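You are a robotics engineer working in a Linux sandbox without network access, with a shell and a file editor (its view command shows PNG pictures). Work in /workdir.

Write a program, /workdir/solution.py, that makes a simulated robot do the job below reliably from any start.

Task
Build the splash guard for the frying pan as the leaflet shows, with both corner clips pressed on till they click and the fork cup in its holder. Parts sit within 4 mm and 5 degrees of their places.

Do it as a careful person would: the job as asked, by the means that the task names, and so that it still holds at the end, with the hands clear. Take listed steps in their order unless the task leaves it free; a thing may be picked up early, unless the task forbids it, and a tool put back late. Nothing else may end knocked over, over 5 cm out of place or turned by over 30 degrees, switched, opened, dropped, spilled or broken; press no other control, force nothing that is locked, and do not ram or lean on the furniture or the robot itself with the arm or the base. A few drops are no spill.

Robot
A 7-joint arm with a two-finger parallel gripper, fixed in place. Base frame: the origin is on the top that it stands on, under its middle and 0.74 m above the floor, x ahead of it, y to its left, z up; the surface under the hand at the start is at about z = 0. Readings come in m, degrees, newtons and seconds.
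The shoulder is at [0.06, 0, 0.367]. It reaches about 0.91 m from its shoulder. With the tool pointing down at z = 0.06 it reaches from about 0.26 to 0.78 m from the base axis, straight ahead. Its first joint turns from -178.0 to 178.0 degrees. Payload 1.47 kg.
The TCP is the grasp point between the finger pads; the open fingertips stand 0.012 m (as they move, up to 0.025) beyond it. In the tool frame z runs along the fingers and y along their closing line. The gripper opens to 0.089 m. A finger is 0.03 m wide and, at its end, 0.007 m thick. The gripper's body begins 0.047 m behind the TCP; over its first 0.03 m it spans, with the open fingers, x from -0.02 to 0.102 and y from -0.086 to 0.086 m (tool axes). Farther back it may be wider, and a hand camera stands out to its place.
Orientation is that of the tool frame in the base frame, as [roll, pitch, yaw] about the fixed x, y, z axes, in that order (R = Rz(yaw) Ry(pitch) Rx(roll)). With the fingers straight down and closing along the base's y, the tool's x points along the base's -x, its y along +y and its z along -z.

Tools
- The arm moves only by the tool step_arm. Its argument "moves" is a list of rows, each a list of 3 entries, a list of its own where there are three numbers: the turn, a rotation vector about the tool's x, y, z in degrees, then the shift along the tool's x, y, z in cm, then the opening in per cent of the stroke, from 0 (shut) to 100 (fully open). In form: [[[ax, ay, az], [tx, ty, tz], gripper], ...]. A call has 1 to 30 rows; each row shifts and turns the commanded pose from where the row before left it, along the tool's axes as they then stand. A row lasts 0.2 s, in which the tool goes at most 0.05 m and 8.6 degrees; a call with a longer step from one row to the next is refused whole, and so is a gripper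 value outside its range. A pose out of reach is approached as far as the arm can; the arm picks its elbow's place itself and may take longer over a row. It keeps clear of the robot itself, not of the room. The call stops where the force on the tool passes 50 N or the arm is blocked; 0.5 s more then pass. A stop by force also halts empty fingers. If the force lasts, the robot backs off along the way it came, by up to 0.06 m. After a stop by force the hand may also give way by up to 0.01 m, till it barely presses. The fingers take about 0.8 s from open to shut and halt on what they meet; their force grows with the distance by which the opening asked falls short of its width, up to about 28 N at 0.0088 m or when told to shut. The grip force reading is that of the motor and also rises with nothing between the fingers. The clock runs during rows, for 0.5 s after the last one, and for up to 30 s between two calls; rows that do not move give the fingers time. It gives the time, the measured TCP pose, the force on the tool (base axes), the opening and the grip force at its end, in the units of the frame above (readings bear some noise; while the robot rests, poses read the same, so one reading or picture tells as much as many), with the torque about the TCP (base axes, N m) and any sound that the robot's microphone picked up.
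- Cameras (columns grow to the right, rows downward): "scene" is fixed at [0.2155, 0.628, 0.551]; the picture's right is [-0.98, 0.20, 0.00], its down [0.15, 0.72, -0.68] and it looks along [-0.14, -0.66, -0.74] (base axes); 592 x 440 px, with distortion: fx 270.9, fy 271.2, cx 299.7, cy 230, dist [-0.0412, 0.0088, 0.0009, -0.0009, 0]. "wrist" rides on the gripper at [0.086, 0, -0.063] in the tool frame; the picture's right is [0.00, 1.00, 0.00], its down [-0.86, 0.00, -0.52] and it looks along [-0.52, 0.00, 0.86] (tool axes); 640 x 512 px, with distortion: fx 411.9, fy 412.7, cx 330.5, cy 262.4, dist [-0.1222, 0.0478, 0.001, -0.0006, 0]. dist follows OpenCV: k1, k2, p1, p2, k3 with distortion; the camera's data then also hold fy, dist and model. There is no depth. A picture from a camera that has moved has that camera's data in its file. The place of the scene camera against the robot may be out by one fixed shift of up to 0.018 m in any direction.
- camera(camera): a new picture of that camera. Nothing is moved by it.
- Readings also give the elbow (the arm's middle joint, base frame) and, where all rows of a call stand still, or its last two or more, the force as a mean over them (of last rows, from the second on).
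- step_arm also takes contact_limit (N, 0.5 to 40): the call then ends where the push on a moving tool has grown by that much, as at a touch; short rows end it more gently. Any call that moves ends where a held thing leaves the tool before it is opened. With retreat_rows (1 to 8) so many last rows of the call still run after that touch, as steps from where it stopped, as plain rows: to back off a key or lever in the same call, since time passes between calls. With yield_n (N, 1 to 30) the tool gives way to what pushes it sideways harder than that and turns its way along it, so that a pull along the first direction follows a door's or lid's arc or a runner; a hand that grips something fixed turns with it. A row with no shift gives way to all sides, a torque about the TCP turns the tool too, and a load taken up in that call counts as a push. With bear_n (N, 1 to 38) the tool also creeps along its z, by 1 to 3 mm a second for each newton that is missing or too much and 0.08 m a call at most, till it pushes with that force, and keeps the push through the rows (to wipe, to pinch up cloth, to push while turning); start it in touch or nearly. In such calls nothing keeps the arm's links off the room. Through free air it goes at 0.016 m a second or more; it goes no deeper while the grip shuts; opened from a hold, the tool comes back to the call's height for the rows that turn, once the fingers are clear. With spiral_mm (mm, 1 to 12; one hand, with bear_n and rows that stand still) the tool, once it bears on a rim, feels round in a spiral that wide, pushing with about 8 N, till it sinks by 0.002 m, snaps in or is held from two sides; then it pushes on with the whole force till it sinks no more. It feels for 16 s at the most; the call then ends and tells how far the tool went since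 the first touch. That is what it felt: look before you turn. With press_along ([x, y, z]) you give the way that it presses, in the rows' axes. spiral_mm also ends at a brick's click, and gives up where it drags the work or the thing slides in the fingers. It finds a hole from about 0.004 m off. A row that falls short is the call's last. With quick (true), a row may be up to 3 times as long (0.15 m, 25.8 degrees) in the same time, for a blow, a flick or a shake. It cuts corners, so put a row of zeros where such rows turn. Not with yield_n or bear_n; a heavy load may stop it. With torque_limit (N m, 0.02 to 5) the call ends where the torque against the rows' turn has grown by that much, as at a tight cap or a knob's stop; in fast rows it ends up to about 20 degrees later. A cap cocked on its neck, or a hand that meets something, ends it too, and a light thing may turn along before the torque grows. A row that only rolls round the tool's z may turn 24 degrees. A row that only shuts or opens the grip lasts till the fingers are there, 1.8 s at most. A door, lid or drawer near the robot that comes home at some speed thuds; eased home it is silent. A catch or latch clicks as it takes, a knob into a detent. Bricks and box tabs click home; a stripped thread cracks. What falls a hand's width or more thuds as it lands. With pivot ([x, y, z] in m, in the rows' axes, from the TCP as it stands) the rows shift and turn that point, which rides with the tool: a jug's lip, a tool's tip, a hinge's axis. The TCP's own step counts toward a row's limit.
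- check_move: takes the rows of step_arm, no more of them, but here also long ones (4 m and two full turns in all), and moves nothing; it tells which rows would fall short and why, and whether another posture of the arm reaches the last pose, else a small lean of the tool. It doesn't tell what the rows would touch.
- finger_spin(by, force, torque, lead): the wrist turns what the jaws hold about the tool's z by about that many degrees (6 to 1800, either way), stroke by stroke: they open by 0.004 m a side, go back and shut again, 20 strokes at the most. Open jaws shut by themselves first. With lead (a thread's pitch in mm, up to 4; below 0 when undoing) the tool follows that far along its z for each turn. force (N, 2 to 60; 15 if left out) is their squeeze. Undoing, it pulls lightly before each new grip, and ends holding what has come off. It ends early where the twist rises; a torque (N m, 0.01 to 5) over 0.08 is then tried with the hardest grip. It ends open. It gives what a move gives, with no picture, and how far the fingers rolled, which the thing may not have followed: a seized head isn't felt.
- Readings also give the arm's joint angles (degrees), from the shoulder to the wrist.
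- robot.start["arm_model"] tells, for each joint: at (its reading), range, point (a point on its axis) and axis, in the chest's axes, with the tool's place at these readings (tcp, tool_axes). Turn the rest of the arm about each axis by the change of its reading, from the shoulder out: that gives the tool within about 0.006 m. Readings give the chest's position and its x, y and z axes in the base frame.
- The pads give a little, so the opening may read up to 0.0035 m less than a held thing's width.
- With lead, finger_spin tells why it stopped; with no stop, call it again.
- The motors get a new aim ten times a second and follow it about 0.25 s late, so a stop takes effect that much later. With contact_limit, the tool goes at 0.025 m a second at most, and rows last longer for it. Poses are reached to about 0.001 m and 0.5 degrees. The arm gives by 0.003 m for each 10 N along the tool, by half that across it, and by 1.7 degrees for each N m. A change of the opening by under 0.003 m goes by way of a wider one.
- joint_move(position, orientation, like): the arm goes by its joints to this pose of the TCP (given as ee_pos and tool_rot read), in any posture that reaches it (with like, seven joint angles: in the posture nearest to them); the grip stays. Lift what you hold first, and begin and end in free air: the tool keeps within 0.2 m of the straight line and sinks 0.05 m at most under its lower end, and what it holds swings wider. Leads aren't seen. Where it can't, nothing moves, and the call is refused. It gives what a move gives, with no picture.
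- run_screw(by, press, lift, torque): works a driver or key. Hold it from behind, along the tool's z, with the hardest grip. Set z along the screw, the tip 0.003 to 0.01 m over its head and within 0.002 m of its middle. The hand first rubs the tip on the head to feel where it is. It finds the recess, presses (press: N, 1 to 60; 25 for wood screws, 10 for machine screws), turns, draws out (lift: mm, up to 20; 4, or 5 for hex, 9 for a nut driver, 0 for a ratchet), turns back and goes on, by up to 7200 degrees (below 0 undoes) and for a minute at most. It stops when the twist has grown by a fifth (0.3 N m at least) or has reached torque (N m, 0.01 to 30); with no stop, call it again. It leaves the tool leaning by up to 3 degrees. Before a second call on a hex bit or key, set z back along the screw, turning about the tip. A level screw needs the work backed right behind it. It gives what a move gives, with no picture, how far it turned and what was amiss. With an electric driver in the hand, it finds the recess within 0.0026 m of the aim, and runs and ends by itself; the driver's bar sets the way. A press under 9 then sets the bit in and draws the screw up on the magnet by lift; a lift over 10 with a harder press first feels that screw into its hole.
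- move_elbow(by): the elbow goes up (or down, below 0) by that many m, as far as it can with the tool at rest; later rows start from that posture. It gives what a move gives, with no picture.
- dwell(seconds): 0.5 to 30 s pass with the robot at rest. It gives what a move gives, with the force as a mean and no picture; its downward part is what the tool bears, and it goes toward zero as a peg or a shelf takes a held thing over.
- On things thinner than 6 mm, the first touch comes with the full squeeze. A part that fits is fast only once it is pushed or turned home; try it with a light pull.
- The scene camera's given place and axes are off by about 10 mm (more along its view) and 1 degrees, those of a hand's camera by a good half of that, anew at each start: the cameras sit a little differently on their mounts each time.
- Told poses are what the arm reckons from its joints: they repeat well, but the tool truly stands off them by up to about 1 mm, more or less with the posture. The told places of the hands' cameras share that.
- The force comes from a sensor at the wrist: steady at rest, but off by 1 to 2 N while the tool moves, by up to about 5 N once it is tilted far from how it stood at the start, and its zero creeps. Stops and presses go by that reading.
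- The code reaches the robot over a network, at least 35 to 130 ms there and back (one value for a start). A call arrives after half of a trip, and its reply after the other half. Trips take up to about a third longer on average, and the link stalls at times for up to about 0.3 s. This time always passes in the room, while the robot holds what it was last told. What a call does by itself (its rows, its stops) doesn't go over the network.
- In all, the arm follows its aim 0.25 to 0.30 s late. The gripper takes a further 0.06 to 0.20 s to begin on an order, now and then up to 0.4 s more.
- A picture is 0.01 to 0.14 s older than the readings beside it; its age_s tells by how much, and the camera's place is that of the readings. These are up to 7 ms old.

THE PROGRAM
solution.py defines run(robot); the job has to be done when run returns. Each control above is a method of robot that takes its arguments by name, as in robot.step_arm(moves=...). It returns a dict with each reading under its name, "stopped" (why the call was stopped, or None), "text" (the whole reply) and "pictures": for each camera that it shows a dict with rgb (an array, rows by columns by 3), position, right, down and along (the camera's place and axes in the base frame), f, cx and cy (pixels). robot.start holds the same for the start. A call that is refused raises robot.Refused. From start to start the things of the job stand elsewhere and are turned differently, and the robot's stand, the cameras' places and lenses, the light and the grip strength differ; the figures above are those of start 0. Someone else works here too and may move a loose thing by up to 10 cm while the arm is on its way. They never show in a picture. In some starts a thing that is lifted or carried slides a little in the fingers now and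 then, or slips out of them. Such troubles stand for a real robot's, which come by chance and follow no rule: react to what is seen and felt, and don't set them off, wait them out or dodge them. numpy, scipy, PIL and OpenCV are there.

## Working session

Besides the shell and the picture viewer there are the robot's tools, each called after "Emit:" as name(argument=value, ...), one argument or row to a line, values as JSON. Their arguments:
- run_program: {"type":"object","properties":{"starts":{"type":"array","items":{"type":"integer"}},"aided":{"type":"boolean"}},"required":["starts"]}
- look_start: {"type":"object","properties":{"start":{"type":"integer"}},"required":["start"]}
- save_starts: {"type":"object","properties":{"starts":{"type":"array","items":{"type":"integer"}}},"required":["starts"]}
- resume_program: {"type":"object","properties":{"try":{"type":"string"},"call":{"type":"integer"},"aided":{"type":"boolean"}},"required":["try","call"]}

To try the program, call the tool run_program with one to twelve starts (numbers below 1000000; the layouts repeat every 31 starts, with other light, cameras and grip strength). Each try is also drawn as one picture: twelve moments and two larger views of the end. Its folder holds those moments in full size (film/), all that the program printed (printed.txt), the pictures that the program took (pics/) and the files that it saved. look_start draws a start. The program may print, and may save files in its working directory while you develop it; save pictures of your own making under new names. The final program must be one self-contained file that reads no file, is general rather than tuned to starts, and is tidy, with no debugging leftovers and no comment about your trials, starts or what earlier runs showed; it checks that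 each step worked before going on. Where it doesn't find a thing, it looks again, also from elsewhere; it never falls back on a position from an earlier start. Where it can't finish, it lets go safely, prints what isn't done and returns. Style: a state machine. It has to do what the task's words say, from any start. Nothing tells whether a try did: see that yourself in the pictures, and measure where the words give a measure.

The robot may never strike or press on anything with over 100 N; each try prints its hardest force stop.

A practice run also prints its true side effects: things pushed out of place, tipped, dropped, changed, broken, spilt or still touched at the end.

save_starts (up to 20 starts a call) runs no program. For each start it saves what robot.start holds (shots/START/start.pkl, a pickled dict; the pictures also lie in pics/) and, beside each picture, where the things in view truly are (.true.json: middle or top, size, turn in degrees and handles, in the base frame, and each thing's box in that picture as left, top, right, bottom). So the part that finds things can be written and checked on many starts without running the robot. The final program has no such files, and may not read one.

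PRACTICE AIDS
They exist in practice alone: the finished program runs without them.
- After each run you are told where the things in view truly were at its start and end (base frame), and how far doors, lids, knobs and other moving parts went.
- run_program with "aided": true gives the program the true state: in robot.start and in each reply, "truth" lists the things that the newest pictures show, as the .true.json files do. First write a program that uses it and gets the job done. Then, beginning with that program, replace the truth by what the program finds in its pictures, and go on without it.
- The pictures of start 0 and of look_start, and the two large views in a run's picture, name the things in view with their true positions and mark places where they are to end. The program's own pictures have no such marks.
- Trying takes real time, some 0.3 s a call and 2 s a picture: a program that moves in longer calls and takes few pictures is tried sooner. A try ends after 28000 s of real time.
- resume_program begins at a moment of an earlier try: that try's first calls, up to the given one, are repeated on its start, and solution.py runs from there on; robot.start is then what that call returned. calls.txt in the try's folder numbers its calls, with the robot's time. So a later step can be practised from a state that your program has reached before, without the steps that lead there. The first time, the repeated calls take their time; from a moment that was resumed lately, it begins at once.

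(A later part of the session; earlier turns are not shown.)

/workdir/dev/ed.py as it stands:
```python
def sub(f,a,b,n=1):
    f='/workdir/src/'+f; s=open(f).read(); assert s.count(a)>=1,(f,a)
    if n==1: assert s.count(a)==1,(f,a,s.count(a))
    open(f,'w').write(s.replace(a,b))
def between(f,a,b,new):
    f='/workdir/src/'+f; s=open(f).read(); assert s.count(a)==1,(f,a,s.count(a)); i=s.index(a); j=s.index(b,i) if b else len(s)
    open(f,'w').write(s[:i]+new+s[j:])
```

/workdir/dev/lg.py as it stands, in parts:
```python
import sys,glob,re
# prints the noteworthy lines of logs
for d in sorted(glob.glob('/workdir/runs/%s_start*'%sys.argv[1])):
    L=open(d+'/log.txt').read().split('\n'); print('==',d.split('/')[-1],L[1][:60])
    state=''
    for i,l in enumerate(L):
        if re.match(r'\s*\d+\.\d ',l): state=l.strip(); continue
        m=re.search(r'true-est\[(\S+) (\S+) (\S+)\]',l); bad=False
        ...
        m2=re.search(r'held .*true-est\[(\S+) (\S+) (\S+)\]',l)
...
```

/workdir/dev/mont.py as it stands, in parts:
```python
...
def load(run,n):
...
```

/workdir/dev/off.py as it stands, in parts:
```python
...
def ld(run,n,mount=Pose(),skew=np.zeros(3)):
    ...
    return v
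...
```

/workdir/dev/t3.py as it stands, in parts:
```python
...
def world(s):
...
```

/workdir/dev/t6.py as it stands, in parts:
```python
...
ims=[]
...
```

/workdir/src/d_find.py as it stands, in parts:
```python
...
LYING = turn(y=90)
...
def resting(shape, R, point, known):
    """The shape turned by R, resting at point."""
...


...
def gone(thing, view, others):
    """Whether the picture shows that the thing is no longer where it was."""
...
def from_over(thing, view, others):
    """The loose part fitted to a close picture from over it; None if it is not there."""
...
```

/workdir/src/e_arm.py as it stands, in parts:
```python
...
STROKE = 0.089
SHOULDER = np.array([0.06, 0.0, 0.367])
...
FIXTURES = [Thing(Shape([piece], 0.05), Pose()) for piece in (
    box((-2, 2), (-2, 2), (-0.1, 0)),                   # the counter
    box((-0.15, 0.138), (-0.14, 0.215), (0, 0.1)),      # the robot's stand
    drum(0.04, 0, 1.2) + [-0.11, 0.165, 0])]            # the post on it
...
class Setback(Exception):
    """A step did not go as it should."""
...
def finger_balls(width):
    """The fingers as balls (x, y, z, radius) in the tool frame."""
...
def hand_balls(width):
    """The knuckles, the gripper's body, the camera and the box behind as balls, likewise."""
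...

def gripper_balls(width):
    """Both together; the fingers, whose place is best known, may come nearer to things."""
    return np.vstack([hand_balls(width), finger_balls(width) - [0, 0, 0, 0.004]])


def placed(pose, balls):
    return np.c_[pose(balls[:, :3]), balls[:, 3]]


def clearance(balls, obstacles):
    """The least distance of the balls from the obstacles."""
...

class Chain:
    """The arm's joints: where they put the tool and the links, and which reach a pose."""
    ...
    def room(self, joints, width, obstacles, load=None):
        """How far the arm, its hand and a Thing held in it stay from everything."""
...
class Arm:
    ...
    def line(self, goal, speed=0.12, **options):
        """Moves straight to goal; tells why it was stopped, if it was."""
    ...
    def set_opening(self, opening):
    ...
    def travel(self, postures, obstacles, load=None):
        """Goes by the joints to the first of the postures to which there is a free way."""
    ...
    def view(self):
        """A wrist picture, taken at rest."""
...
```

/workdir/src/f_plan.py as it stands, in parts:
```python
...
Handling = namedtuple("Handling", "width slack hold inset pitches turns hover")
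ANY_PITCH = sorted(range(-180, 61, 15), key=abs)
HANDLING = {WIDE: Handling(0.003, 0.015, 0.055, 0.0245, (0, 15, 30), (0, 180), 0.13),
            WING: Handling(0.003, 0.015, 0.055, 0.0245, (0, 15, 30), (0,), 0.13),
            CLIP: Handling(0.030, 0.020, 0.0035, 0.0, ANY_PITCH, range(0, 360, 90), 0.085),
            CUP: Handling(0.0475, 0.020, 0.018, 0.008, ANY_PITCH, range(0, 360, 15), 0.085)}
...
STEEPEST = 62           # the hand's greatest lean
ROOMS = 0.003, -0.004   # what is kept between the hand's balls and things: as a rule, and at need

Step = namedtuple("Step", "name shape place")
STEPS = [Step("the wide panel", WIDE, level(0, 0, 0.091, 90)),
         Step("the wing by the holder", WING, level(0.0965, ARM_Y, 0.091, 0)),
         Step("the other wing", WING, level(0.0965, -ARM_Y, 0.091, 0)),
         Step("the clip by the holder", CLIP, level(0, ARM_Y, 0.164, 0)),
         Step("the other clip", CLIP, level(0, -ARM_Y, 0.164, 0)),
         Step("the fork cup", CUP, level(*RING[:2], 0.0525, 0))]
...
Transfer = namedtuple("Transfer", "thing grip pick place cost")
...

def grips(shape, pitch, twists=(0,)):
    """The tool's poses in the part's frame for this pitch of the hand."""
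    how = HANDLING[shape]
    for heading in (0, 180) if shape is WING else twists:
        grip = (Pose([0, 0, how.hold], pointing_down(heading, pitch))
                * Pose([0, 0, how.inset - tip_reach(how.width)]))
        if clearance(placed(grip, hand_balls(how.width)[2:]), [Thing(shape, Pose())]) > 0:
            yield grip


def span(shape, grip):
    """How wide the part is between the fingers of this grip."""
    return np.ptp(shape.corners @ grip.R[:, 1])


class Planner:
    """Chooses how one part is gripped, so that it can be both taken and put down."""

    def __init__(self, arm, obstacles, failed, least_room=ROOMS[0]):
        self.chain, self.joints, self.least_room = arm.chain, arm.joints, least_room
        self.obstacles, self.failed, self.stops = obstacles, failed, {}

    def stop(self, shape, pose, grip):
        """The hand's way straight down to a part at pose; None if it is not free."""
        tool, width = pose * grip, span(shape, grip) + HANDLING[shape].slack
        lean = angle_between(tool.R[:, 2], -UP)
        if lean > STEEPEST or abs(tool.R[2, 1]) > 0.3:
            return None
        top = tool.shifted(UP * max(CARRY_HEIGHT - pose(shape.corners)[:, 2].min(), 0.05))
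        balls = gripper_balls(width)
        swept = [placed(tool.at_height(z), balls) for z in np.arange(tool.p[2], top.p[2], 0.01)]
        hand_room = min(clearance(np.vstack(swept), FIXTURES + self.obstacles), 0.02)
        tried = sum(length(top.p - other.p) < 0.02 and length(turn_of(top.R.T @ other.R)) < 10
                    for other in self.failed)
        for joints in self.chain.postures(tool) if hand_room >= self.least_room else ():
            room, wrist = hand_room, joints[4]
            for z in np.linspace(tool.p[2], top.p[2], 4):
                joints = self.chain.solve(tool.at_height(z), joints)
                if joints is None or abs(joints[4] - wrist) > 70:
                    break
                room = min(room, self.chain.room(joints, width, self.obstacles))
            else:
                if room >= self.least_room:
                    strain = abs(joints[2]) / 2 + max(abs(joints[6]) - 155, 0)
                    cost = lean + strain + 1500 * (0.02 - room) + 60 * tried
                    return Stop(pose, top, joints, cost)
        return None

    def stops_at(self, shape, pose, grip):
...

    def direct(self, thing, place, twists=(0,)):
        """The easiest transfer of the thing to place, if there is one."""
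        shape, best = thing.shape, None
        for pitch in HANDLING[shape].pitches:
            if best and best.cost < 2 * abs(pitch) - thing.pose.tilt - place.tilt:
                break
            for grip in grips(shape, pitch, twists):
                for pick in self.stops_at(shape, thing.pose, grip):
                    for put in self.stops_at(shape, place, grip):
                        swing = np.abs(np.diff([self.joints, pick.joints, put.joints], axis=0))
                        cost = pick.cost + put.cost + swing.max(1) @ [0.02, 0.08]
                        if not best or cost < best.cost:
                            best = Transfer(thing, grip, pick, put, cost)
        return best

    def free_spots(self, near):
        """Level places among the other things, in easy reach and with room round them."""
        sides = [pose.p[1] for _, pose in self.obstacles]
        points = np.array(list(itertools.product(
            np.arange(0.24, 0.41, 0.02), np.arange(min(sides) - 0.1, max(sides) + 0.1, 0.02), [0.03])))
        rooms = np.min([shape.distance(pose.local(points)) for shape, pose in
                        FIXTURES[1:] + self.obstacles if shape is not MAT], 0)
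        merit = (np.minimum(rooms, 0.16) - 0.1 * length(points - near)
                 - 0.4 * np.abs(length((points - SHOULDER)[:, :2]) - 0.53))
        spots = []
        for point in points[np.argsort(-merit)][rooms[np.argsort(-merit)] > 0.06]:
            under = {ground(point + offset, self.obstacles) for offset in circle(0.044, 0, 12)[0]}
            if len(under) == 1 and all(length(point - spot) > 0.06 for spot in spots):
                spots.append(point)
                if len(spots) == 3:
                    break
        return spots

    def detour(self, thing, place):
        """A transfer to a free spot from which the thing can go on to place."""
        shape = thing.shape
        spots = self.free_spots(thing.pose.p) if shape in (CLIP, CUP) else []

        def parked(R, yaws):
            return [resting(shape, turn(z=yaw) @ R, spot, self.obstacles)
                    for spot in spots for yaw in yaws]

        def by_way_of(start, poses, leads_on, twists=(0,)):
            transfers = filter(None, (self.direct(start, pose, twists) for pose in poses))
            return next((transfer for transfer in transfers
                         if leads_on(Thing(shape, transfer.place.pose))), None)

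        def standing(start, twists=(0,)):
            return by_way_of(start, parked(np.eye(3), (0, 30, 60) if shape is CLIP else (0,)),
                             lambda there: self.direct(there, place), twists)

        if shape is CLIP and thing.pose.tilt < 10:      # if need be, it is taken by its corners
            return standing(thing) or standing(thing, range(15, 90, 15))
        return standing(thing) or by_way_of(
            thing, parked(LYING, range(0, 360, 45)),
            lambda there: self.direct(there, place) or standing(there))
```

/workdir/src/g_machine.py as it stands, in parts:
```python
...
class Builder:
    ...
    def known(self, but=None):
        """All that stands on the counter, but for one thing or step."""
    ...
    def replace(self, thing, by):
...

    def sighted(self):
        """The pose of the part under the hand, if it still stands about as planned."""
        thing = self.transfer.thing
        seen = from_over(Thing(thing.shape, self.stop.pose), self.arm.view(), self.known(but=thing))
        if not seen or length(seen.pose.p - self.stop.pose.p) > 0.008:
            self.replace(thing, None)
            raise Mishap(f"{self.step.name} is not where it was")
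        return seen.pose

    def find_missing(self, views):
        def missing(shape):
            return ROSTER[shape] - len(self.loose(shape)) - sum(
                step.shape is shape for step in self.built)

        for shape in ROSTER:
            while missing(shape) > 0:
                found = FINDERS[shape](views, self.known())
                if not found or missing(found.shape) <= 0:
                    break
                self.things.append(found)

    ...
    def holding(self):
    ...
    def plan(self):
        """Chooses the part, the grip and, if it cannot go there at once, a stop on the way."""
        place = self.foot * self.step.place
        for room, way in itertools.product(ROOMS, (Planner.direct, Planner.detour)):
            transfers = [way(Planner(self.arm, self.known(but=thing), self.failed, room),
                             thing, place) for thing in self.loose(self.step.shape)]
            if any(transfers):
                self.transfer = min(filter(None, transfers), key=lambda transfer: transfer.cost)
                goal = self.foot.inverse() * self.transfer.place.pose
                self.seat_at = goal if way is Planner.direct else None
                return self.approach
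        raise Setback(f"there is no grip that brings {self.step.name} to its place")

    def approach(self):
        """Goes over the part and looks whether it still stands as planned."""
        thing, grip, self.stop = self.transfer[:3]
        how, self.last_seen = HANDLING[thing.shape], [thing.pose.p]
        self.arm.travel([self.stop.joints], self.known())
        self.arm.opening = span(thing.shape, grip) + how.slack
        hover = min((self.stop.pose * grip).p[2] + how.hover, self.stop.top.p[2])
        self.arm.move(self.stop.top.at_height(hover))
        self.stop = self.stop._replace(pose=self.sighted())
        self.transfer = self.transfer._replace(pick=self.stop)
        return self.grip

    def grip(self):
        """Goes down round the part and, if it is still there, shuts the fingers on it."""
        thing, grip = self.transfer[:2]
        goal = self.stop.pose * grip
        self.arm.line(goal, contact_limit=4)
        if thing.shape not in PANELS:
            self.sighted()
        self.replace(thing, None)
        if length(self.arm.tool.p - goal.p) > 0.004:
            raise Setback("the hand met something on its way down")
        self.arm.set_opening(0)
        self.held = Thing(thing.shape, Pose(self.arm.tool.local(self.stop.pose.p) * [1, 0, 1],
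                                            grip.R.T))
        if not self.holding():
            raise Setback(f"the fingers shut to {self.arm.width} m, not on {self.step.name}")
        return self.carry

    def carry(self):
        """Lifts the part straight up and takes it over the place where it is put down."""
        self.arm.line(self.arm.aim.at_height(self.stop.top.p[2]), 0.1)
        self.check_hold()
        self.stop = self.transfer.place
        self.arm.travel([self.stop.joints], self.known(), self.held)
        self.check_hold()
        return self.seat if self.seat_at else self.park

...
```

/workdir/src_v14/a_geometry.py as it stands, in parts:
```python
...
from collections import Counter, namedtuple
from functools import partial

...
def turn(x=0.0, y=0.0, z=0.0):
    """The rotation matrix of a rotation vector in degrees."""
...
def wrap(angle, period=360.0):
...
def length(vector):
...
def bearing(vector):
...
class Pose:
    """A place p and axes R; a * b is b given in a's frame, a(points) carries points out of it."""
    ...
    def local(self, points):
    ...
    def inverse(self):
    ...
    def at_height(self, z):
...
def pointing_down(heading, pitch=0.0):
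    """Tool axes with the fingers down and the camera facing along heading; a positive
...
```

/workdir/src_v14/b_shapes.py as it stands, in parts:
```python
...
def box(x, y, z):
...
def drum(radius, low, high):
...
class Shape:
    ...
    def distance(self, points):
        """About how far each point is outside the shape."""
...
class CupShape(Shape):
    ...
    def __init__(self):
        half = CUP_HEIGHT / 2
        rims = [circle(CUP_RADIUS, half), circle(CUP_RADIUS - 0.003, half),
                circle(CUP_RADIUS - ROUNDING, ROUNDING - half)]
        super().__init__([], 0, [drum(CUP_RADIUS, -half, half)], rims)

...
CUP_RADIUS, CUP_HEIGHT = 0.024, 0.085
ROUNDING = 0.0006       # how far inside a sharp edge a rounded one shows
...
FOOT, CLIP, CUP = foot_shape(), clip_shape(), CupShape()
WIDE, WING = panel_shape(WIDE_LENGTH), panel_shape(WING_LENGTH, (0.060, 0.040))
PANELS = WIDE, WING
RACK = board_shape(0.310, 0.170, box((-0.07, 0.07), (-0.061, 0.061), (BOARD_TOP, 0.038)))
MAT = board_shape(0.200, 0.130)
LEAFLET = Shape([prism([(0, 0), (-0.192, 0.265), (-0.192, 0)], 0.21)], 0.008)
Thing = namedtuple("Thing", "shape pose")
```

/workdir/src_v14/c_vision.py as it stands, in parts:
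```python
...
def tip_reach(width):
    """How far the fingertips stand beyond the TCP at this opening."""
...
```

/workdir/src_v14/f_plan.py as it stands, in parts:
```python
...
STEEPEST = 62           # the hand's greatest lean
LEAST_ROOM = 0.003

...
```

```bash
cd /workdir && python3 dev/lg.py 015 | cut -c1-210 | head -70; grep -n "fork cup" runs/015_start26/log.txt | head -3; sed -n '/examine.*fork cup/,$p' runs/015_start26/log.txt | cut -c1-200 | head -90
```

```text
== 015_start21    mount [-6.821 -2.5    3.297] [-0.821  0.142  0.216] skew 
207.9 plan     v24 the other clip | from [0.439 0.712 0.012] tilt 0 to [0.26  0.599 0.02 ] lean 30 30 cost 82 PARK
242.5 search   v27 the other clip | find corner clip ('corner clip', array([0.261, 0.6  , 0.02 ]), 0, 0.77, 'true-est[0.3 -0.5 -0.0] tilt 0/0')
== 015_start22    mount [0.879 0.799 1.184] [-0.255  0.423 -0.128] skew [-0
111.7 carry    v14 the wing by the holde | !! Mishap the wing by the holder has slipped out of the fingers [0.3326, -0.0231, 0.2699] 0.0
116.9 search   v14 the wing by the holde | find guard wing ('guard wing', array([ 0.33 , -0.031,  0.084]), 3, 0.94, 'true-est[-0.1 0.9 -0.8] tilt 3/3')
198.1 carry    v24 the other wing | !! Mishap the other wing has slipped out of the fingers [0.3272, -0.077, 0.2504] 0.0
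203.3 search   v24 the other wing | find guard wing ('guard wing', array([ 0.325, -0.084,  0.084]), 1, 0.88, 'true-est[0.6 0.3 -0.7] tilt 1/2')
== 015_start25    mount [-0.652  3.706  8.777] [ 0.155  0.504 -0.16 ] skew 
== 015_start26    mount [1.556 1.509 6.308] [-0.177  0.092  0.059] skew [-1
253.1 carry    v30 the fork cup | !! Mishap the fork cup has slipped out of the fingers [0.5176, 0.4263, 0.1902] 0.0
258.2 search   v30 the fork cup | find fork cup ('fork cup', array([0.529, 0.364, 0.024]), 90, 0.74, 'true-est[0.6 2.3 -0.0] tilt 90/90')
291.3 plan     v36 the fork cup | from [0.529 0.364 0.024] tilt 90 to [0.34  0.527 0.032] lean 15 15 cost 68 PARK
291.3 approach v36 the fork cup | !! Setback a move fell short (stopped in row 6: the force on the tool passed its limit at 57 N (the readings are from after the stop); the commanded pose is now the measu
324.7 plan     v42 the fork cup | from [0.529 0.364 0.024] tilt 90 to [0.34  0.527 0.032] lean 21 15 cost 73 PARK
324.7 approach v42 the fork cup | !! Setback a move fell short (stopped in row 7: the force on the tool passed its limit at 67 N (the readings are from after the stop); the commanded pose is now the measu
361.6 plan     v48 the fork cup | from [0.529 0.364 0.024] tilt 90 to [0.34  0.527 0.032] lean 30 30 cost 102 PARK
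371.4 grip     v49 the fork cup | over v49 NONE true-est[-0.3 2.3 -1.3] tilt 90/90
371.4 grip     v49 the fork cup | !! Mishap the fork cup is not where it was [0.5321, 0.3529, 0.0378] 0.0677
379.6 search   v50 the fork cup | find fork cup ('fork cup', array([0.529, 0.363, 0.024]), 90, 0.73, 'true-est[0.6 2.6 -0.0] tilt 90/90')
410.6 plan     v56 the fork cup | from [0.529 0.363 0.024] tilt 90 to [0.34  0.527 0.032] lean 30 30 cost 100 PARK
417.5 grip     v57 the fork cup | over v57 NONE true-est[-0.3 2.3 -1.2] tilt 90/90
417.5 grip     v57 the fork cup | !! Mishap the fork cup is not where it was [0.5323, 0.3536, 0.0377] 0.0677
425.8 search   v58 the fork cup | find fork cup ('fork cup', array([0.53 , 0.364, 0.024]), 90, 0.72, 'true-est[0.5 2.3 -0.0] tilt 90/90')
456.8 plan     v64 the fork cup | from [0.53  0.364 0.024] tilt 90 to [0.34  0.527 0.032] lean 30 30 cost 100 PARK
456.8 approach v64 the fork cup | over v64 [ 0.7 -0.3  1.3] 0.84 true-est[-0.2 2.6 -1.3] tilt 90/90
463.9 grip     v65 the fork cup | over v65 NONE true-est[-0.2 2.6 -1.3] tilt 90/90
463.9 grip     v65 the fork cup | !! Mishap the fork cup is not where it was [0.5322, 0.3528, 0.0376] 0.0677
472.1 search   v66 the fork cup | find fork cup ('fork cup', array([0.529, 0.364, 0.024]), 90, 0.73, 'true-est[0.6 2.5 -0.0] tilt 90/90')
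503.4 plan     v72 the fork cup | from [0.529 0.364 0.024] tilt 90 to [0.34  0.527 0.032] lean 30 30 cost 100 PARK
503.4 approach v72 the fork cup | over v72 [ 1.  -0.2  1.3] 0.86 true-est[-0.4 2.6 -1.3] tilt 90/90
510.4 grip     v73 the fork cup | over v73 NONE true-est[-0.4 2.6 -1.3] tilt 90/90
510.4 grip     v73 the fork cup | !! Mishap the fork cup is not where it was [0.5325, 0.3532, 0.0381] 0.0677
518.6 search   v74 the fork cup | find fork cup ('fork cup', array([0.529, 0.364, 0.024]), 90, 0.74, 'true-est[0.5 2.3 -0.0] tilt 90/90')
549.8 plan     v80 the fork cup | from [0.529 0.364 0.024] tilt 90 to [0.34  0.527 0.032] lean 30 30 cost 100 PARK
557.0 grip     v81 the fork cup | over v81 NONE true-est[-0.2 2.2 -1.1] tilt 90/90
557.0 grip     v81 the fork cup | !! Mishap the fork cup is not where it was [0.5325, 0.3537, 0.0374] 0.0677
== 015_start4    mount [-2.214 -3.231 -4.282] [ 0.527  0.608 -0.433] skew 
== 015_start6    mount [2.115 1.374 0.405] [ 0.8    0.087 -0.155] skew [ 0
207.7 seat     v22 the clip by the holde | lower gap 5.1 xy [ 0.838 -0.853] F [0.3, -2.8, 2.1] snap stopped in row 4: the force on the tool chang
231.1 carry    v26 the other clip | !! Mishap the other clip has slipped out of the fingers [0.3297, 0.7505, 0.2081] 0.0
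236.6 search   v26 the other clip | find corner clip ('corner clip', array([0.298, 0.711, 0.015]), 90, 0.73, 'true-est[0.9 -0.4 -0.0] tilt 90/90')
276.0 carry    v32 the other clip | !! Mishap the other clip has slipped out of the fingers [0.2845, 0.7066, 0.2566] 0.0
281.8 search   v32 the other clip | find corner clip ('corner clip', array([0.145, 0.579, 0.012]), 0, 0.78, 'true-est[0.7 -0.5 -0.0] tilt 0/0')
351.7 seat     v42 the fork cup | lower gap 5.1 xy [0.364 0.08 ] F [0.3, -0.2, 0.6]  stopped in row 10: the force on the tool chan
368.3 inspect  v44 | foot [-0.09 -0.1 ] 0.04 true-est[-0.3 -0.3 -0.0] tilt 0/0
== 015_start7    mount [ 5.22  -8.549  6.926] [0.03  0.359 0.019] skew [-1
181.9 approach v20 the clip by the holde | over v20 [ 0.5 -1.8  0.2] 0.65 true-est[0.2 2.1 -0.2] tilt 0/0
211.3 check    v23 the clip by the holde | at_place the clip by the holder False [0.254 2.576 7.022] [0.7 0.  0.5] 0.79 true-est[0.5 -1.9 -7.0] tilt 1/0
211.3 check    v23 the clip by the holde | at_place the clip by the holder True [0.305 0.247 1.641] [-0.1  0.   0.1] 0.64 true-est[0.4 0.4 -1.6] tilt 0/0
74: 238.4 examine  v28 the fork cup
75: 238.4 plan     v28 the fork cup
77: 238.4 approach v28 the fork cup
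 238.4 examine  v28 the fork cup
 238.4 plan     v28 the fork cup
   from [0.516 0.425 0.043] tilt 0 to [0.539 0.18  0.053] lean 0 0 cost 37 
 238.4 approach v28 the fork cup
   over v28 [1.  0.8 0. ] 0.97 true-est[-0.7 1.7 0.5] tilt 0/0
 245.6 grip     v29 the fork cup
   over v29 [0.6 0.6 0.6] 0.94 true-est[-1.3 1.0 -0.2] tilt 0/0
   width 0.0475 held [-0.206  0.     0.111]
 253.1 carry    v30 the fork cup
   !! Mishap the fork cup has slipped out of the fingers [0.5176, 0.4263, 0.1902] 0.0
 255.1 recover  v30 the fork cup
 258.2 search   v30 the fork cup
   at_place the fork cup none
   find fork cup ('fork cup', array([0.529, 0.364, 0.024]), 90, 0.74, 'true-est[0.6 2.3 -0.0] tilt 90/90')
 279.2 examine  v34 the fork cup
 291.3 plan     v36 the fork cup
   from [0.529 0.364 0.024] tilt 90 to [0.34  0.527 0.032] lean 15 15 cost 68 PARK
 291.3 approach v36 the fork cup
   !! Setback a move fell short (stopped in row 6: the force on the tool passed its limit at 57 N (the readings are from after the stop); the commanded pose is now the measured one) [0.5341, 0.3549, 0
 296.6 recover  v36 the fork cup
 298.2 search   v36 the fork cup
   at_place the fork cup none
 316.9 examine  v40 the fork cup
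 324.7 plan     v42 the fork cup
   from [0.529 0.364 0.024] tilt 90 to [0.34  0.527 0.032] lean 21 15 cost 73 PARK
 324.7 approach v42 the fork cup
   !! Setback a move fell short (stopped in row 7: the force on the tool passed its limit at 67 N (the readings are from after the stop); the commanded pose is now the measured one) [0.5408, 0.3541, 0
 333.2 recover  v42 the fork cup
 334.8 search   v42 the fork cup
   at_place the fork cup none
 353.9 examine  v46 the fork cup
 361.6 plan     v48 the fork cup
   from [0.529 0.364 0.024] tilt 90 to [0.34  0.527 0.032] lean 30 30 cost 102 PARK
 361.6 approach v48 the fork cup
   over v48 [ 1.  -0.   1.3] 0.84 true-est[-0.3 2.3 -1.3] tilt 90/90
 371.4 grip     v49 the fork cup
   over v49 NONE true-est[-0.3 2.3 -1.3] tilt 90/90
   !! Mishap the fork cup is not where it was [0.5321, 0.3529, 0.0378] 0.0677
 376.7 recover  v50 the fork cup
 379.6 search   v50 the fork cup
   at_place the fork cup none
   find fork cup ('fork cup', array([0.529, 0.363, 0.024]), 90, 0.73, 'true-est[0.6 2.6 -0.0] tilt 90/90')
 398.4 examine  v54 the fork cup
 410.6 plan     v56 the fork cup
   from [0.529 0.363 0.024] tilt 90 to [0.34  0.527 0.032] lean 30 30 cost 100 PARK
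 410.6 approach v56 the fork cup
   over v56 [0.8 0.3 1.2] 0.86 true-est[-0.3 2.3 -1.2] tilt 90/90
 417.5 grip     v57 the fork cup
   over v57 NONE true-est[-0.3 2.3 -1.2] tilt 90/90
   !! Mishap the fork cup is not where it was [0.5323, 0.3536, 0.0377] 0.0677
 422.9 recover  v58 the fork cup
 425.8 search   v58 the fork cup
   at_place the fork cup none
   find fork cup ('fork cup', array([0.53 , 0.364, 0.024]), 90, 0.72, 'true-est[0.5 2.3 -0.0] tilt 90/90')
 444.5 examine  v62 the fork cup
 456.8 plan     v64 the fork cup
   from [0.53  0.364 0.024] tilt 90 to [0.34  0.527 0.032] lean 30 30 cost 100 PARK
 456.8 approach v64 the fork cup
   over v64 [ 0.7 -0.3  1.3] 0.84 true-est[-0.2 2.6 -1.3] tilt 90/90
 463.9 grip     v65 the fork cup
   over v65 NONE true-est[-0.2 2.6 -1.3] tilt 90/90
   !! Mishap the fork cup is not where it was [0.5322, 0.3528, 0.0376] 0.0677
 469.2 recover  v66 the fork cup
 472.1 search   v66 the fork cup
   at_place the fork cup none
   find fork cup ('fork cup', array([0.529, 0.364, 0.024]), 90, 0.73, 'true-est[0.6 2.5 -0.0] tilt 90/90')
 491.0 examine  v70 the fork cup
 503.4 plan     v72 the fork cup
   from [0.529 0.364 0.024] tilt 90 to [0.34  0.527 0.032] lean 30 30 cost 100 PARK
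 503.4 approach v72 the fork cup
   over v72 [ 1.  -0.2  1.3] 0.86 true-est[-0.4 2.6 -1.3] tilt 90/90
 510.4 grip     v73 the fork cup
   over v73 NONE true-est[-0.4 2.6 -1.3] tilt 90/90
   !! Mishap the fork cup is not where it was [0.5325, 0.3532, 0.0381] 0.0677
 515.7 recover  v74 the fork cup
 518.6 search   v74 the fork cup
   at_place the fork cup none
   find fork cup ('fork cup', array([0.529, 0.364, 0.024]), 90, 0.74, 'true-est[0.5 2.3 -0.0] tilt 90/90')
 537.4 examine  v78 the fork cup
 549.8 plan     v80 the fork cup
   from [0.529 0.364 0.024] tilt 90 to [0.34  0.527 0.032] lean 30 30 cost 100 PARK
 549.8 approach v80 the fork cup
   over v80 [0.7 0.2 1.1] 0.81 true-est[-0.2 2.2 -1.1] tilt 90/90
 557.0 grip     v81 the fork cup
   over v81 NONE true-est[-0.2 2.2 -1.1] tilt 90/90
   !! Mishap the fork cup is not where it was [0.5325, 0.3537, 0.0374] 0.0677
 562.3 recover  v82 the fork cup
 565.2 give_up  v82 the fork cup
```

View /workdir/runs/015_start26/film.png

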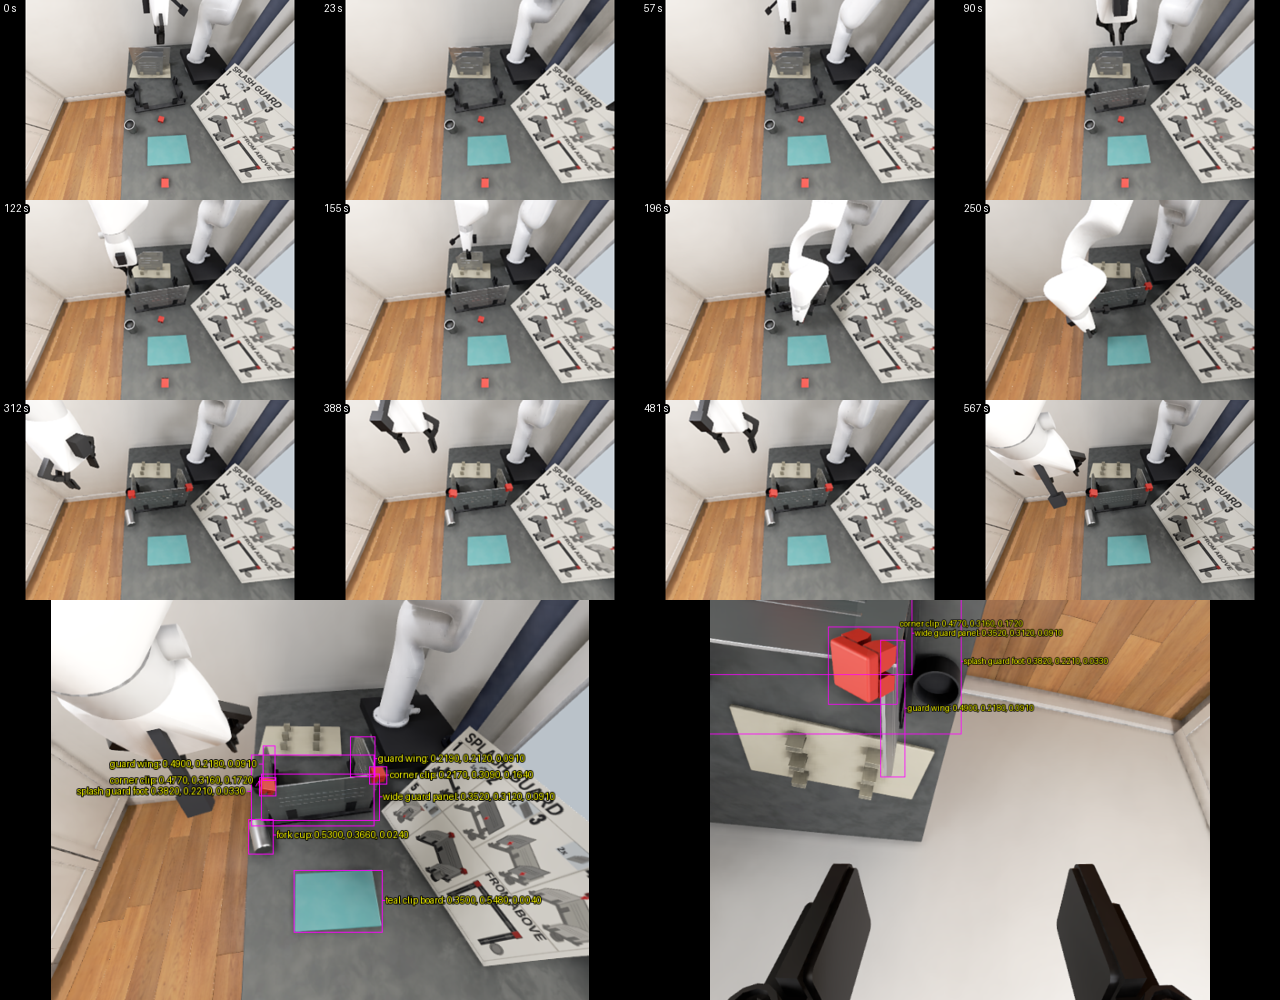

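```bash
cd /workdir && grep -n "Setback a move" runs/015_start26/log.txt | cut -c150-; sed -n 1,3p runs/015_start26/calls.txt | cut -c1-300; grep -n -i "limit at" runs/015_start26/calls.txt | cut -c1-400; cat > /tmp/q.py <<'EOF'
exec(open('/workdir/dev/off.py').read())
class A: pass
run='015_start26'
st=pickle.load(open(f'/workdir/shots/26/start.pkl','rb')); arm=A(); arm.chain=ch=Chain(st)
for n in ('v35','v41'):
    v=ld(run,n,None); arm.joints=np.array(v.arm['joint angles']); v2=ld(run,'v%02d'%(int(n[1:])+1),None)
    thing=[t for t in v2.things if t.shape is CUP][0]; known=[k for k in v2.known if k is not thing]
    print([(t['name'],t['centre'],t['tilt']) for t in v.truth if 'clip' in t['name']])
    P=Planner(arm,known,[] if n=='v35' else [last]); t=P.detour(thing,v.foot*STEPS[5].place); last=t.pick.top
    print(t.pick.top.p,'head',bearing(-t.pick.top.R[:,0]),t.pick.top.R[:,2],t.pick.joints, (t.pick.pose*t.grip).p)
    clip=v.foot*STEPS[3].place
    for z in np.arange(.25,.1,-.02):
        tool=t.pick.top.at_height(z); c=tool.local(clip(box((-.015,.015),(-.015,.015),(.012,))))
        B=placed(tool,gripper_balls(.068)); d=CLIP.distance(clip.local(B[:,:3]))-B[:,3]
        print('%.2f'%z,(c*1000).round().astype(int).tolist(),'%.0f'%(d.min()*1000))
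EOF
python3 /tmp/q.py
```

```text
anded pose is now the measured one) [0.5341, 0.3549, 0.1839] 0.077
manded pose is now the measured one) [0.5408, 0.3541, 0.1768] 0.077
1 1.4 s step_arm
2 5.7 s joint_move
3 6.7 s dwell
[('corner clip', [0.487, 0.317, 0.164], 1), ('corner clip', [0.217, 0.301, 0.164], 1), ('teal clip board', [0.35, 0.548, 0.004], 0)]Traceback (most recent call last):
  File "/tmp/q.py", line 9, in <module>
    P=Planner(arm,known,[] if n=='v35' else [last]); t=P.detour(thing,v.foot*STEPS[5].place); last=t.pick.top
                                                                                                   ^^^^^^
AttributeError: 'NoneType' object has no attribute 'pick'
```

```bash
cd /workdir && sed -i "s/else \[last\])/else [last],-.004)/" /tmp/q.py && python3 /tmp/q.py
```

```text
[('corner clip', [0.487, 0.317, 0.164], 1), ('corner clip', [0.217, 0.301, 0.164], 1), ('teal clip board', [0.35, 0.548, 0.004], 0)]
[0.53 0.35 0.26] head -77.35099835233073 [ 0.06 -0.25 -0.97] [ 42.89  31.9   -1.91  84.18 -12.8   71.65 -56.6 ] [0.53 0.35 0.04]
0.25 [[10, -65, 74], [6, -36, 75], [-18, -70, 82], [-23, -40, 83]] 62
0.23 [[5, -65, 55], [0, -36, 56], [-24, -70, 62], [-28, -40, 63]] 43
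0.21 [[0, -65, 35], [-5, -36, 36], [-29, -70, 43], [-33, -40, 44]] 24
0.19 [[-5, -65, 16], [-10, -36, 17], [-34, -70, 24], [-39, -40, 25]] 5
0.17 [[-10, -65, -3], [-15, -36, -2], [-39, -70, 4], [-44, -40, 6]] -1
0.15 [[-16, -65, -23], [-20, -36, -21], [-44, -70, -15], [-49, -40, -14]] 2
0.13 [[-21, -65, -42], [-25, -36, -41], [-49, -70, -34], [-54, -40, -33]] 1
0.11 [[-26, -65, -61], [-31, -36, -60], [-55, -70, -54], [-59, -40, -52]] 4
[('corner clip', [0.487, 0.315, 0.164], 0), ('corner clip', [0.217, 0.31, 0.164], 0), ('teal clip board', [0.35, 0.548, 0.004], 0)]
[0.54 0.35 0.26] head -73.38386820514557 [-0.19 -0.31 -0.93] [ 39.78  47.44  -0.85  57.42  -6.33  95.06 -65.01] [0.54 0.35 0.04]
0.25 [[14, -47, 89], [8, -19, 82], [-14, -52, 97], [-21, -23, 91]] 72
0.23 [[9, -52, 70], [3, -24, 64], [-19, -57, 79], [-26, -29, 73]] 53
0.21 [[4, -58, 51], [-2, -29, 45], [-24, -62, 60], [-31, -34, 54]] 33
0.19 [[-1, -63, 33], [-7, -34, 26], [-29, -68, 42], [-36, -39, 35]] 15
0.17 [[-6, -68, 14], [-12, -39, 8], [-34, -73, 23], [-41, -44, 17]] 2
0.15 [[-11, -73, -5], [-17, -45, -11], [-39, -78, 4], [-46, -49, -2]] 2
0.13 [[-16, -78, -23], [-22, -50, -29], [-44, -83, -14], [-51, -54, -21]] 3
0.11 [[-21, -84, -42], [-27, -55, -48], [-49, -88, -33], [-56, -60, -39]] 4
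```

```bash
cd /workdir && python3 dev/t6.py 015_start26:v48 015_start26:v49 015_start26:v34
```

```text
015_start26:v48 approach [0.53 0.35 0.12] head -78 lean 30 [46.5, 51.1, -0.9, 76.7, -25.5, 71.7, -44.3]
   hand 25.2 [ 0.   -0.05 -0.03  0.02]
   fing 10.2 [-0.01 -0.04  0.01  0.  ]
015_start26:v49 grip [0.53 0.35 0.04] head -78 lean 30 [46.3, 60.9, -1.1, 73.4, -26.4, 65.6, -41.6]
   hand 17.3 [ 0.   -0.05 -0.03  0.02]
   fing 5.2 [-0.01 -0.04  0.01  0.  ]
015_start26:v34 examine [0.54 0.31 0.28] head 103 lean 10 [38.9, 24.6, -3.3, 91.4, -8.5, 68.0, 116.5]
   hand 125.6 [ 0.    0.06 -0.03  0.02]
   fing 103.2 [-0.01  0.05  0.01  0.  ]
```

View /workdir/pics/o.png

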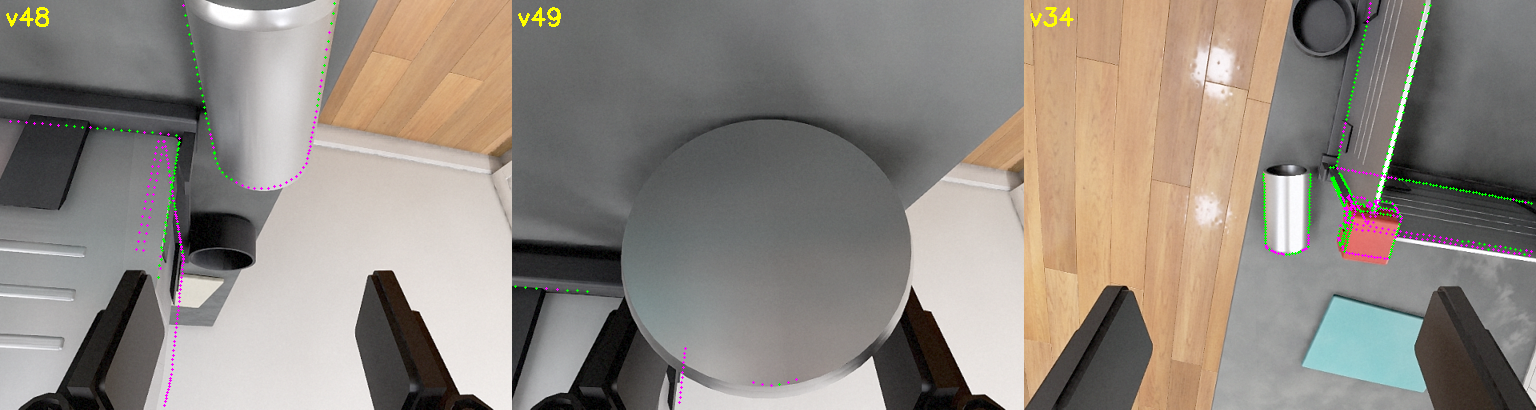

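```bash
cd /workdir && python3 - <<'EOF'
exec(open('/workdir/dev/ed.py').read())
sub('b_shapes.py','[drum(CUP_RADIUS, -half, half)], rims)','[drum(CUP_RADIUS, ROUNDING - half, half)], rims)')
between('e_arm.py','def gripper_balls(','def placed(','''def gripper_balls(width, give=0.0):
    """Both together, with less to spare round the fingers, and by give less round the hand."""
    return np.vstack([hand_balls(width) - [0, 0, 0, give], finger_balls(width) - [0, 0, 0, 0.003]])


''')
sub('f_plan.py',"ROOMS = 0.003, -0.004   # what is kept between the hand's balls and things: as a rule, and at need\n","LEAST_ROOM = 0.002\nGIVES = 0.0, 0.005      # how much of the margin round the hand is given up: as a rule, and at need\n")
sub('f_plan.py','failed, least_room=ROOMS[0]):','failed, give=0.0):')
sub('f_plan.py','self.chain, self.joints, self.least_room = arm.chain, arm.joints, least_room','self.chain, self.joints, self.give = arm.chain, arm.joints, give')
sub('f_plan.py','balls = gripper_balls(width)','balls = gripper_balls(width, self.give)')
sub('f_plan.py','self.least_room','LEAST_ROOM',2)
sub('f_plan.py','room = min(room, self.chain.room(joints, width, self.obstacles))','room = min(room, self.chain.room(joints, width, self.obstacles) + self.give)')
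sub('g_machine.py','for room, way in itertools.product(ROOMS,','for give, way in itertools.product(GIVES,')
sub('g_machine.py','self.failed, room),','self.failed, give),')
between('g_machine.py','    def sighted(self):','    def find_missing(','')
between('g_machine.py','    def approach(self):','    def carry(self):','''    def approach(self):
        """Goes down to just over the part and looks whether it still stands as planned."""
        thing, grip, stop = self.transfer[:3]
        how, self.stop, self.last_seen = HANDLING[thing.shape], stop, [thing.pose.p]
        self.arm.travel([stop.joints], self.known())
        self.arm.set_opening(span(thing.shape, grip) + how.slack)
        hover = min((stop.pose * grip).p[2] + how.hover, stop.top.p[2])
        if self.arm.line(stop.top.at_height(hover), contact_limit=4):
            raise Setback("the hand met something on its way down")
        seen = from_over(Thing(thing.shape, stop.pose), self.arm.view(), self.known(but=thing))
        if not seen or length(seen.pose.p - stop.pose.p) > 0.008:
            self.replace(thing, None)
            raise Setback(f"{self.step.name} is not where it was")
        self.stop = stop._replace(pose=seen.pose)
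        self.transfer = self.transfer._replace(pick=self.stop)
        return self.grip

    def grip(self):
        """Goes down round the part and, if it is still there, shuts the fingers on it."""
        (shape, _), grip, (pose, *_) = self.transfer[:3]
        self.replace(self.transfer.thing, None)
        self.arm.line(pose * grip, contact_limit=4)
        if length(self.arm.tool.p - (pose * grip).p) > 0.004:
            raise Setback("the hand met something on its way down")
        if shape not in PANELS and gone(Thing(shape, pose), self.arm.view(), self.known()):
            raise Setback(f"{self.step.name} is not where it was")
        self.arm.set_opening(0)
        self.held = Thing(shape, Pose(self.arm.tool.local(pose.p) * [1, 0, 1], grip.R.T))
        if not self.holding():
            raise Setback(f"the fingers shut to {self.arm.width} m, not on {self.step.name}")
        return self.carry

''')
EOF
./mk.sh
cat > dev/t12.py <<'EOF'
# planner coverage for dropped clips and cups
exec(open('/workdir/dev/t3.py').read().split("if __name__")[0])
kind=sys.argv[1]; rng=np.random.default_rng(int(sys.argv[2])); N=int(sys.argv[3]); res=[]
for it in range(N):
    s=rng.integers(31); st=pickle.load(open(f'/workdir/shots/{s}/start.pkl','rb')); arm=A(); arm.chain=Chain(st); arm.joints=np.array([40,-10,0,120,0,60,40.])
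    foot,K=world(s); k={'clip':3+rng.integers(2),'cup':5}[kind]; step=STEPS[k]
    built=[Thing(t.shape,foot*t.place) for t in STEPS[:k]]
    loose=[t for t in K if t.shape is step.shape]; src=loose[rng.integers(len(loose))]
    K=[t for t in K if t.shape not in PANELS and t is not src and not (t.shape is CLIP and k>3)]+built
    place=foot*step.place
    while True:
        f=0 if rng.random()<.75 else rng.random()
        p=src.pose.p*(1-f)+place.p*f+rng.normal(0,.06,3)
        R=turn(z=rng.uniform(0,360))@([np.eye(3),LYING,turn(y=180)][rng.choice(3,p=[.35,.4,.25])] if kind=='clip' else LYING)
        pose=resting(step.shape,R,p,K)
        if p[0]<.53 and clearance(placed(pose,step.shape.balls),[t for t in K if t.shape not in (MAT,)]+FIXTURES[1:])>-.0005: break
    thing=Thing(step.shape,pose); out=[]; t0=time.time()
    for hop in range(3):
        tr_=None
        for give,way in itertools.product(GIVES,(Planner.direct,Planner.detour)):
            tr_=way(Planner(arm,K,[],give),thing,place)
            if tr_: break
        if not tr_: out.append('NONE'); break
        out.append(way.__name__+('*' if give else ''))
        if way is Planner.direct: break
        thing=Thing(step.shape,tr_.place.pose)
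    res.append(out[-1]=='NONE')
    near=min(((sh.distance(ps.local([pose.p]))[0],i) for i,(sh,ps) in enumerate(K) if sh is not MAT))
    nm={FOOT:'FOOT',RACK:'RACK',LEAFLET:'LEAFLET',WIDE:'WIDE',WING:'WING',CLIP:'CLIP',CUP:'CUP'}[K[near[1]].shape]
    if out[-1]=='NONE' or len(sys.argv)>4: print(s,pose.p,'tilt %d'%round(pose.tilt),'axis %d'%wrap(bearing(pose.R[:,2])-bearing(pose.p-SHOULDER)),'r %.2f'%length((pose.p-SHOULDER)[:2]),nm,'%.3f'%near[0],'foot',foot.local(pose.p)[:2],out,'%.0fs'%(time.time()-t0),flush=True)
print(kind,'none',sum(res),'of',N)
EOF
(OMP_NUM_THREADS=1 timeout 550 python3 dev/t12.py clip 1 60 > /tmp/a.txt 2>&1 & OMP_NUM_THREADS=1 timeout 550 python3 dev/t12.py cup 1 40 > /tmp/b.txt 2>&1; wait); cat /tmp/a.txt /tmp/b.txt
```

```text
1574 solution.py
30 [0.42 0.35 0.01] tilt 90 axis -177 r 0.50 FOOT 0.026 foot [0.16 0.1 ] ['NONE'] 1s
4 [0.41 0.72 0.01] tilt 180 axis -52 r 0.80 CUP 0.168 foot [0.15 0.47] ['NONE'] 2s
19 [0.53 0.27 0.01] tilt 180 axis -99 r 0.54 FOOT 0.120 foot [0.32 0.06] ['NONE'] 2s
19 [0.47 0.1  0.01] tilt 180 axis 0 r 0.42 FOOT 0.063 foot [ 0.26 -0.1 ] ['NONE'] 2s
14 [0.39 0.53 0.02] tilt 180 axis 68 r 0.62 CLIP 0.041 foot [ 0.09 -0.29] ['NONE'] 1s
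clip none 5 of 60
25 [0.25 0.38 0.02] tilt 90 axis 9 r 0.43 FOOT 0.009 foot [ 0.09 -0.12] ['NONE'] 1s
12 [0.2  0.78 0.02] tilt 90 axis -92 r 0.79 LEAFLET 0.159 foot [-0.02  0.54] ['NONE'] 2s
cup none 2 of 40
```

```bash
cd /workdir && python3 - <<'EOF'
exec(open('/workdir/dev/ed.py').read())
sub('a_geometry.py','from functools import partial','from functools import lru_cache, partial')
sub('f_plan.py','sorted(range(-180, 61, 15), key=abs)','sorted(range(-180, 180, 15), key=abs)')
between('f_plan.py','def grips(','def span(','''def fits_round(shape, grip):
    """Whether the part goes between the fingers and stays clear of the rest of the hand."""
    how = HANDLING[shape]
    return span(shape, grip) + how.slack < STROKE and clearance(
        placed(grip, hand_balls(how.width)[2:]), [Thing(shape, Pose())]) > 0


@lru_cache(maxsize=None)
def grips(shape, pitch):
    """The tool's poses in the part's frame for this pitch of the hand."""
    how = HANDLING[shape]
    options = (Pose([0, 0, how.hold], pointing_down(heading, pitch))
               * Pose([0, 0, how.inset - tip_reach(how.width)])
               for heading in ((0, 180) if shape is WING else (0,)))
    return [grip for grip in options if fits_round(shape, grip)]


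def cheapest(options):
    return min(filter(None, options), key=lambda option: option.cost, default=None)


''')
between('f_plan.py','    def direct(self','    def free_spots(','''    def transfer(self, thing, grip, pick, put):
        swing = np.abs(np.diff([self.joints, pick.joints, put.joints], axis=0)).max(1)
        return Transfer(thing, grip, pick, put, pick.cost + put.cost + swing @ [0.02, 0.08])

    def direct(self, thing, place):
        """The easiest transfer of the thing to place, if there is one."""
        shape, best = thing.shape, None
        for pitch in HANDLING[shape].pitches:
            if best and best.cost < 2 * abs(pitch) - thing.pose.tilt - place.tilt:
                break
            best = cheapest([best] + [self.transfer(thing, grip, pick, put)
                                      for grip in grips(shape, pitch)
                                      for pick in self.stops_at(shape, thing.pose, grip)
                                      for put in self.stops_at(shape, place, grip)])
        return best

''')
between('f_plan.py','    def detour(self',None,'''    def detour(self, thing, place):
        """A transfer to a free spot that brings the thing nearer to standing as it should."""
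        shape, goals = thing.shape, [place]
        spots = self.free_spots(thing.pose.p)
        for R, yaws in ((np.eye(3), (0, 30, 60)), (LYING, range(0, 360, 30))):
            poses = [resting(shape, turn(z=yaw) @ R, spot, self.obstacles)
                     for spot in spots for yaw in yaws]
            goals += [pose for pose in poses
                      if any(self.direct(Thing(shape, pose), goal) for goal in goals)]
            best = cheapest(self.direct(thing, goal) for goal in goals[1:])
            if best:
                return best
        return None

    def extract(self, thing, _):
        """A transfer to a free spot of the thing as it lies, gripped from whatever side."""
        shape, pose = thing
        how, picks = HANDLING[shape], []
        for heading, pitch in itertools.product(range(0, 360, 15), (0, 15, -15, 30, 45)):
            grip = (Pose(R=pose.R.T @ pointing_down(pose.yaw + heading, pitch))
                    * Pose([0, 0, 0.003 - tip_reach(how.width)]))
            pick = fits_round(shape, grip) and self.stop(shape, pose, grip)
            if pick:
                picks.append((pick.cost + 2000 * span(shape, grip), grip, pick))
        poses = [resting(shape, turn(z=yaw) @ pose.R, spot, self.obstacles)
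                 for spot in self.free_spots(pose.p) for yaw in range(0, 360, 45)]
        return cheapest(self.transfer(thing, grip, pick, put)
                        for _, grip, pick in sorted(picks, key=lambda option: option[0])[:1]
                        for put in filter(None, (self.stop(shape, there, grip) for there in poses)))
''')
between('g_machine.py','        for give, way in itertools.product(GIVES,','        raise Setback(f"there is no grip','''        ways = [Planner.direct] + [Planner.detour, Planner.extract] * (self.step.shape not in PANELS)
        for give, way in itertools.product(GIVES, ways):
            self.transfer = cheapest(
                way(Planner(self.arm, self.known(but=thing), self.failed, give), thing, place)
                for thing in self.loose(self.step.shape))
            if self.transfer:
                goal = self.foot.inverse() * self.transfer.place.pose
                self.seat_at = goal if way is Planner.direct else None
                return self.approach
''')
EOF
./mk.sh; sed -i 's/(Planner.direct,Planner.detour)/(Planner.direct,Planner.detour,Planner.extract)/; s/for hop in range(3)/for hop in range(5)/; s/res.append(out\[-1\]==.NONE.)/res.append(not out[-1].startswith("direct"))/; s/if out\[-1\]==.NONE. or len/if res[-1] or len(out)>2 or len/' dev/t12.py
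(OMP_NUM_THREADS=1 timeout 570 python3 dev/t12.py clip 1 100 > /tmp/a.txt 2>&1 & OMP_NUM_THREADS=1 timeout 570 python3 dev/t12.py cup 1 60 > /tmp/b.txt 2>&1; wait); cat /tmp/a.txt /tmp/b.txt
```

```text
1593 solution.py
14 [0.41 0.65 0.01] tilt 180 axis 120 r 0.74 CLIP 0.163 foot [ 0.1  -0.41] ['extract', 'extract', 'extract', 'extract', 'extract'] 48s
4 [0.41 0.72 0.01] tilt 180 axis -52 r 0.80 CUP 0.168 foot [0.15 0.47] ['extract', 'extract', 'extract', 'extract', 'extract'] 37s
14 [0.39 0.53 0.02] tilt 180 axis 68 r 0.62 CLIP 0.041 foot [ 0.09 -0.29] ['extract', 'extract', 'extract', 'extract', 'extract'] 46s
17 [0.45 0.45 0.01] tilt 180 axis 108 r 0.60 FOOT 0.024 foot [-0.04 -0.14] ['NONE'] 12s
11 [0.4  0.56 0.01] tilt 180 axis 96 r 0.66 CUP 0.053 foot [-0.24  0.07] ['extract', 'detour', 'direct'] 13s
29 [0.45 0.81 0.01] tilt 180 axis -168 r 0.90 CUP 0.336 foot [0.24 0.6 ] ['NONE'] 15s
24 [0.45 0.37 0.01] tilt 180 axis -15 r 0.53 FOOT 0.033 foot [0.19 0.21] ['extract', 'detour', 'direct'] 12s
23 [0.45 0.67 0.01] tilt 0 axis -59 r 0.78 CUP 0.028 foot [0.24 0.42] ['NONE'] 19s
10 [0.29 0.12 0.01] tilt 180 axis 97 r 0.26 RACK 0.025 foot [ 0.08 -0.18] ['extract', 'detour', 'direct'] 13s
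clip none 6 of 100
25 [0.25 0.38 0.02] tilt 90 axis 9 r 0.43 FOOT 0.009 foot [ 0.09 -0.12] ['NONE'] 41s
12 [0.2  0.78 0.02] tilt 90 axis -92 r 0.79 LEAFLET 0.159 foot [-0.02  0.54] ['NONE'] 36s
17 [0.47 0.39 0.02] tilt 90 axis 54 r 0.56 FOOT 0.037 foot [-0.05 -0.07] ['NONE'] 35s
cup none 3 of 60
```

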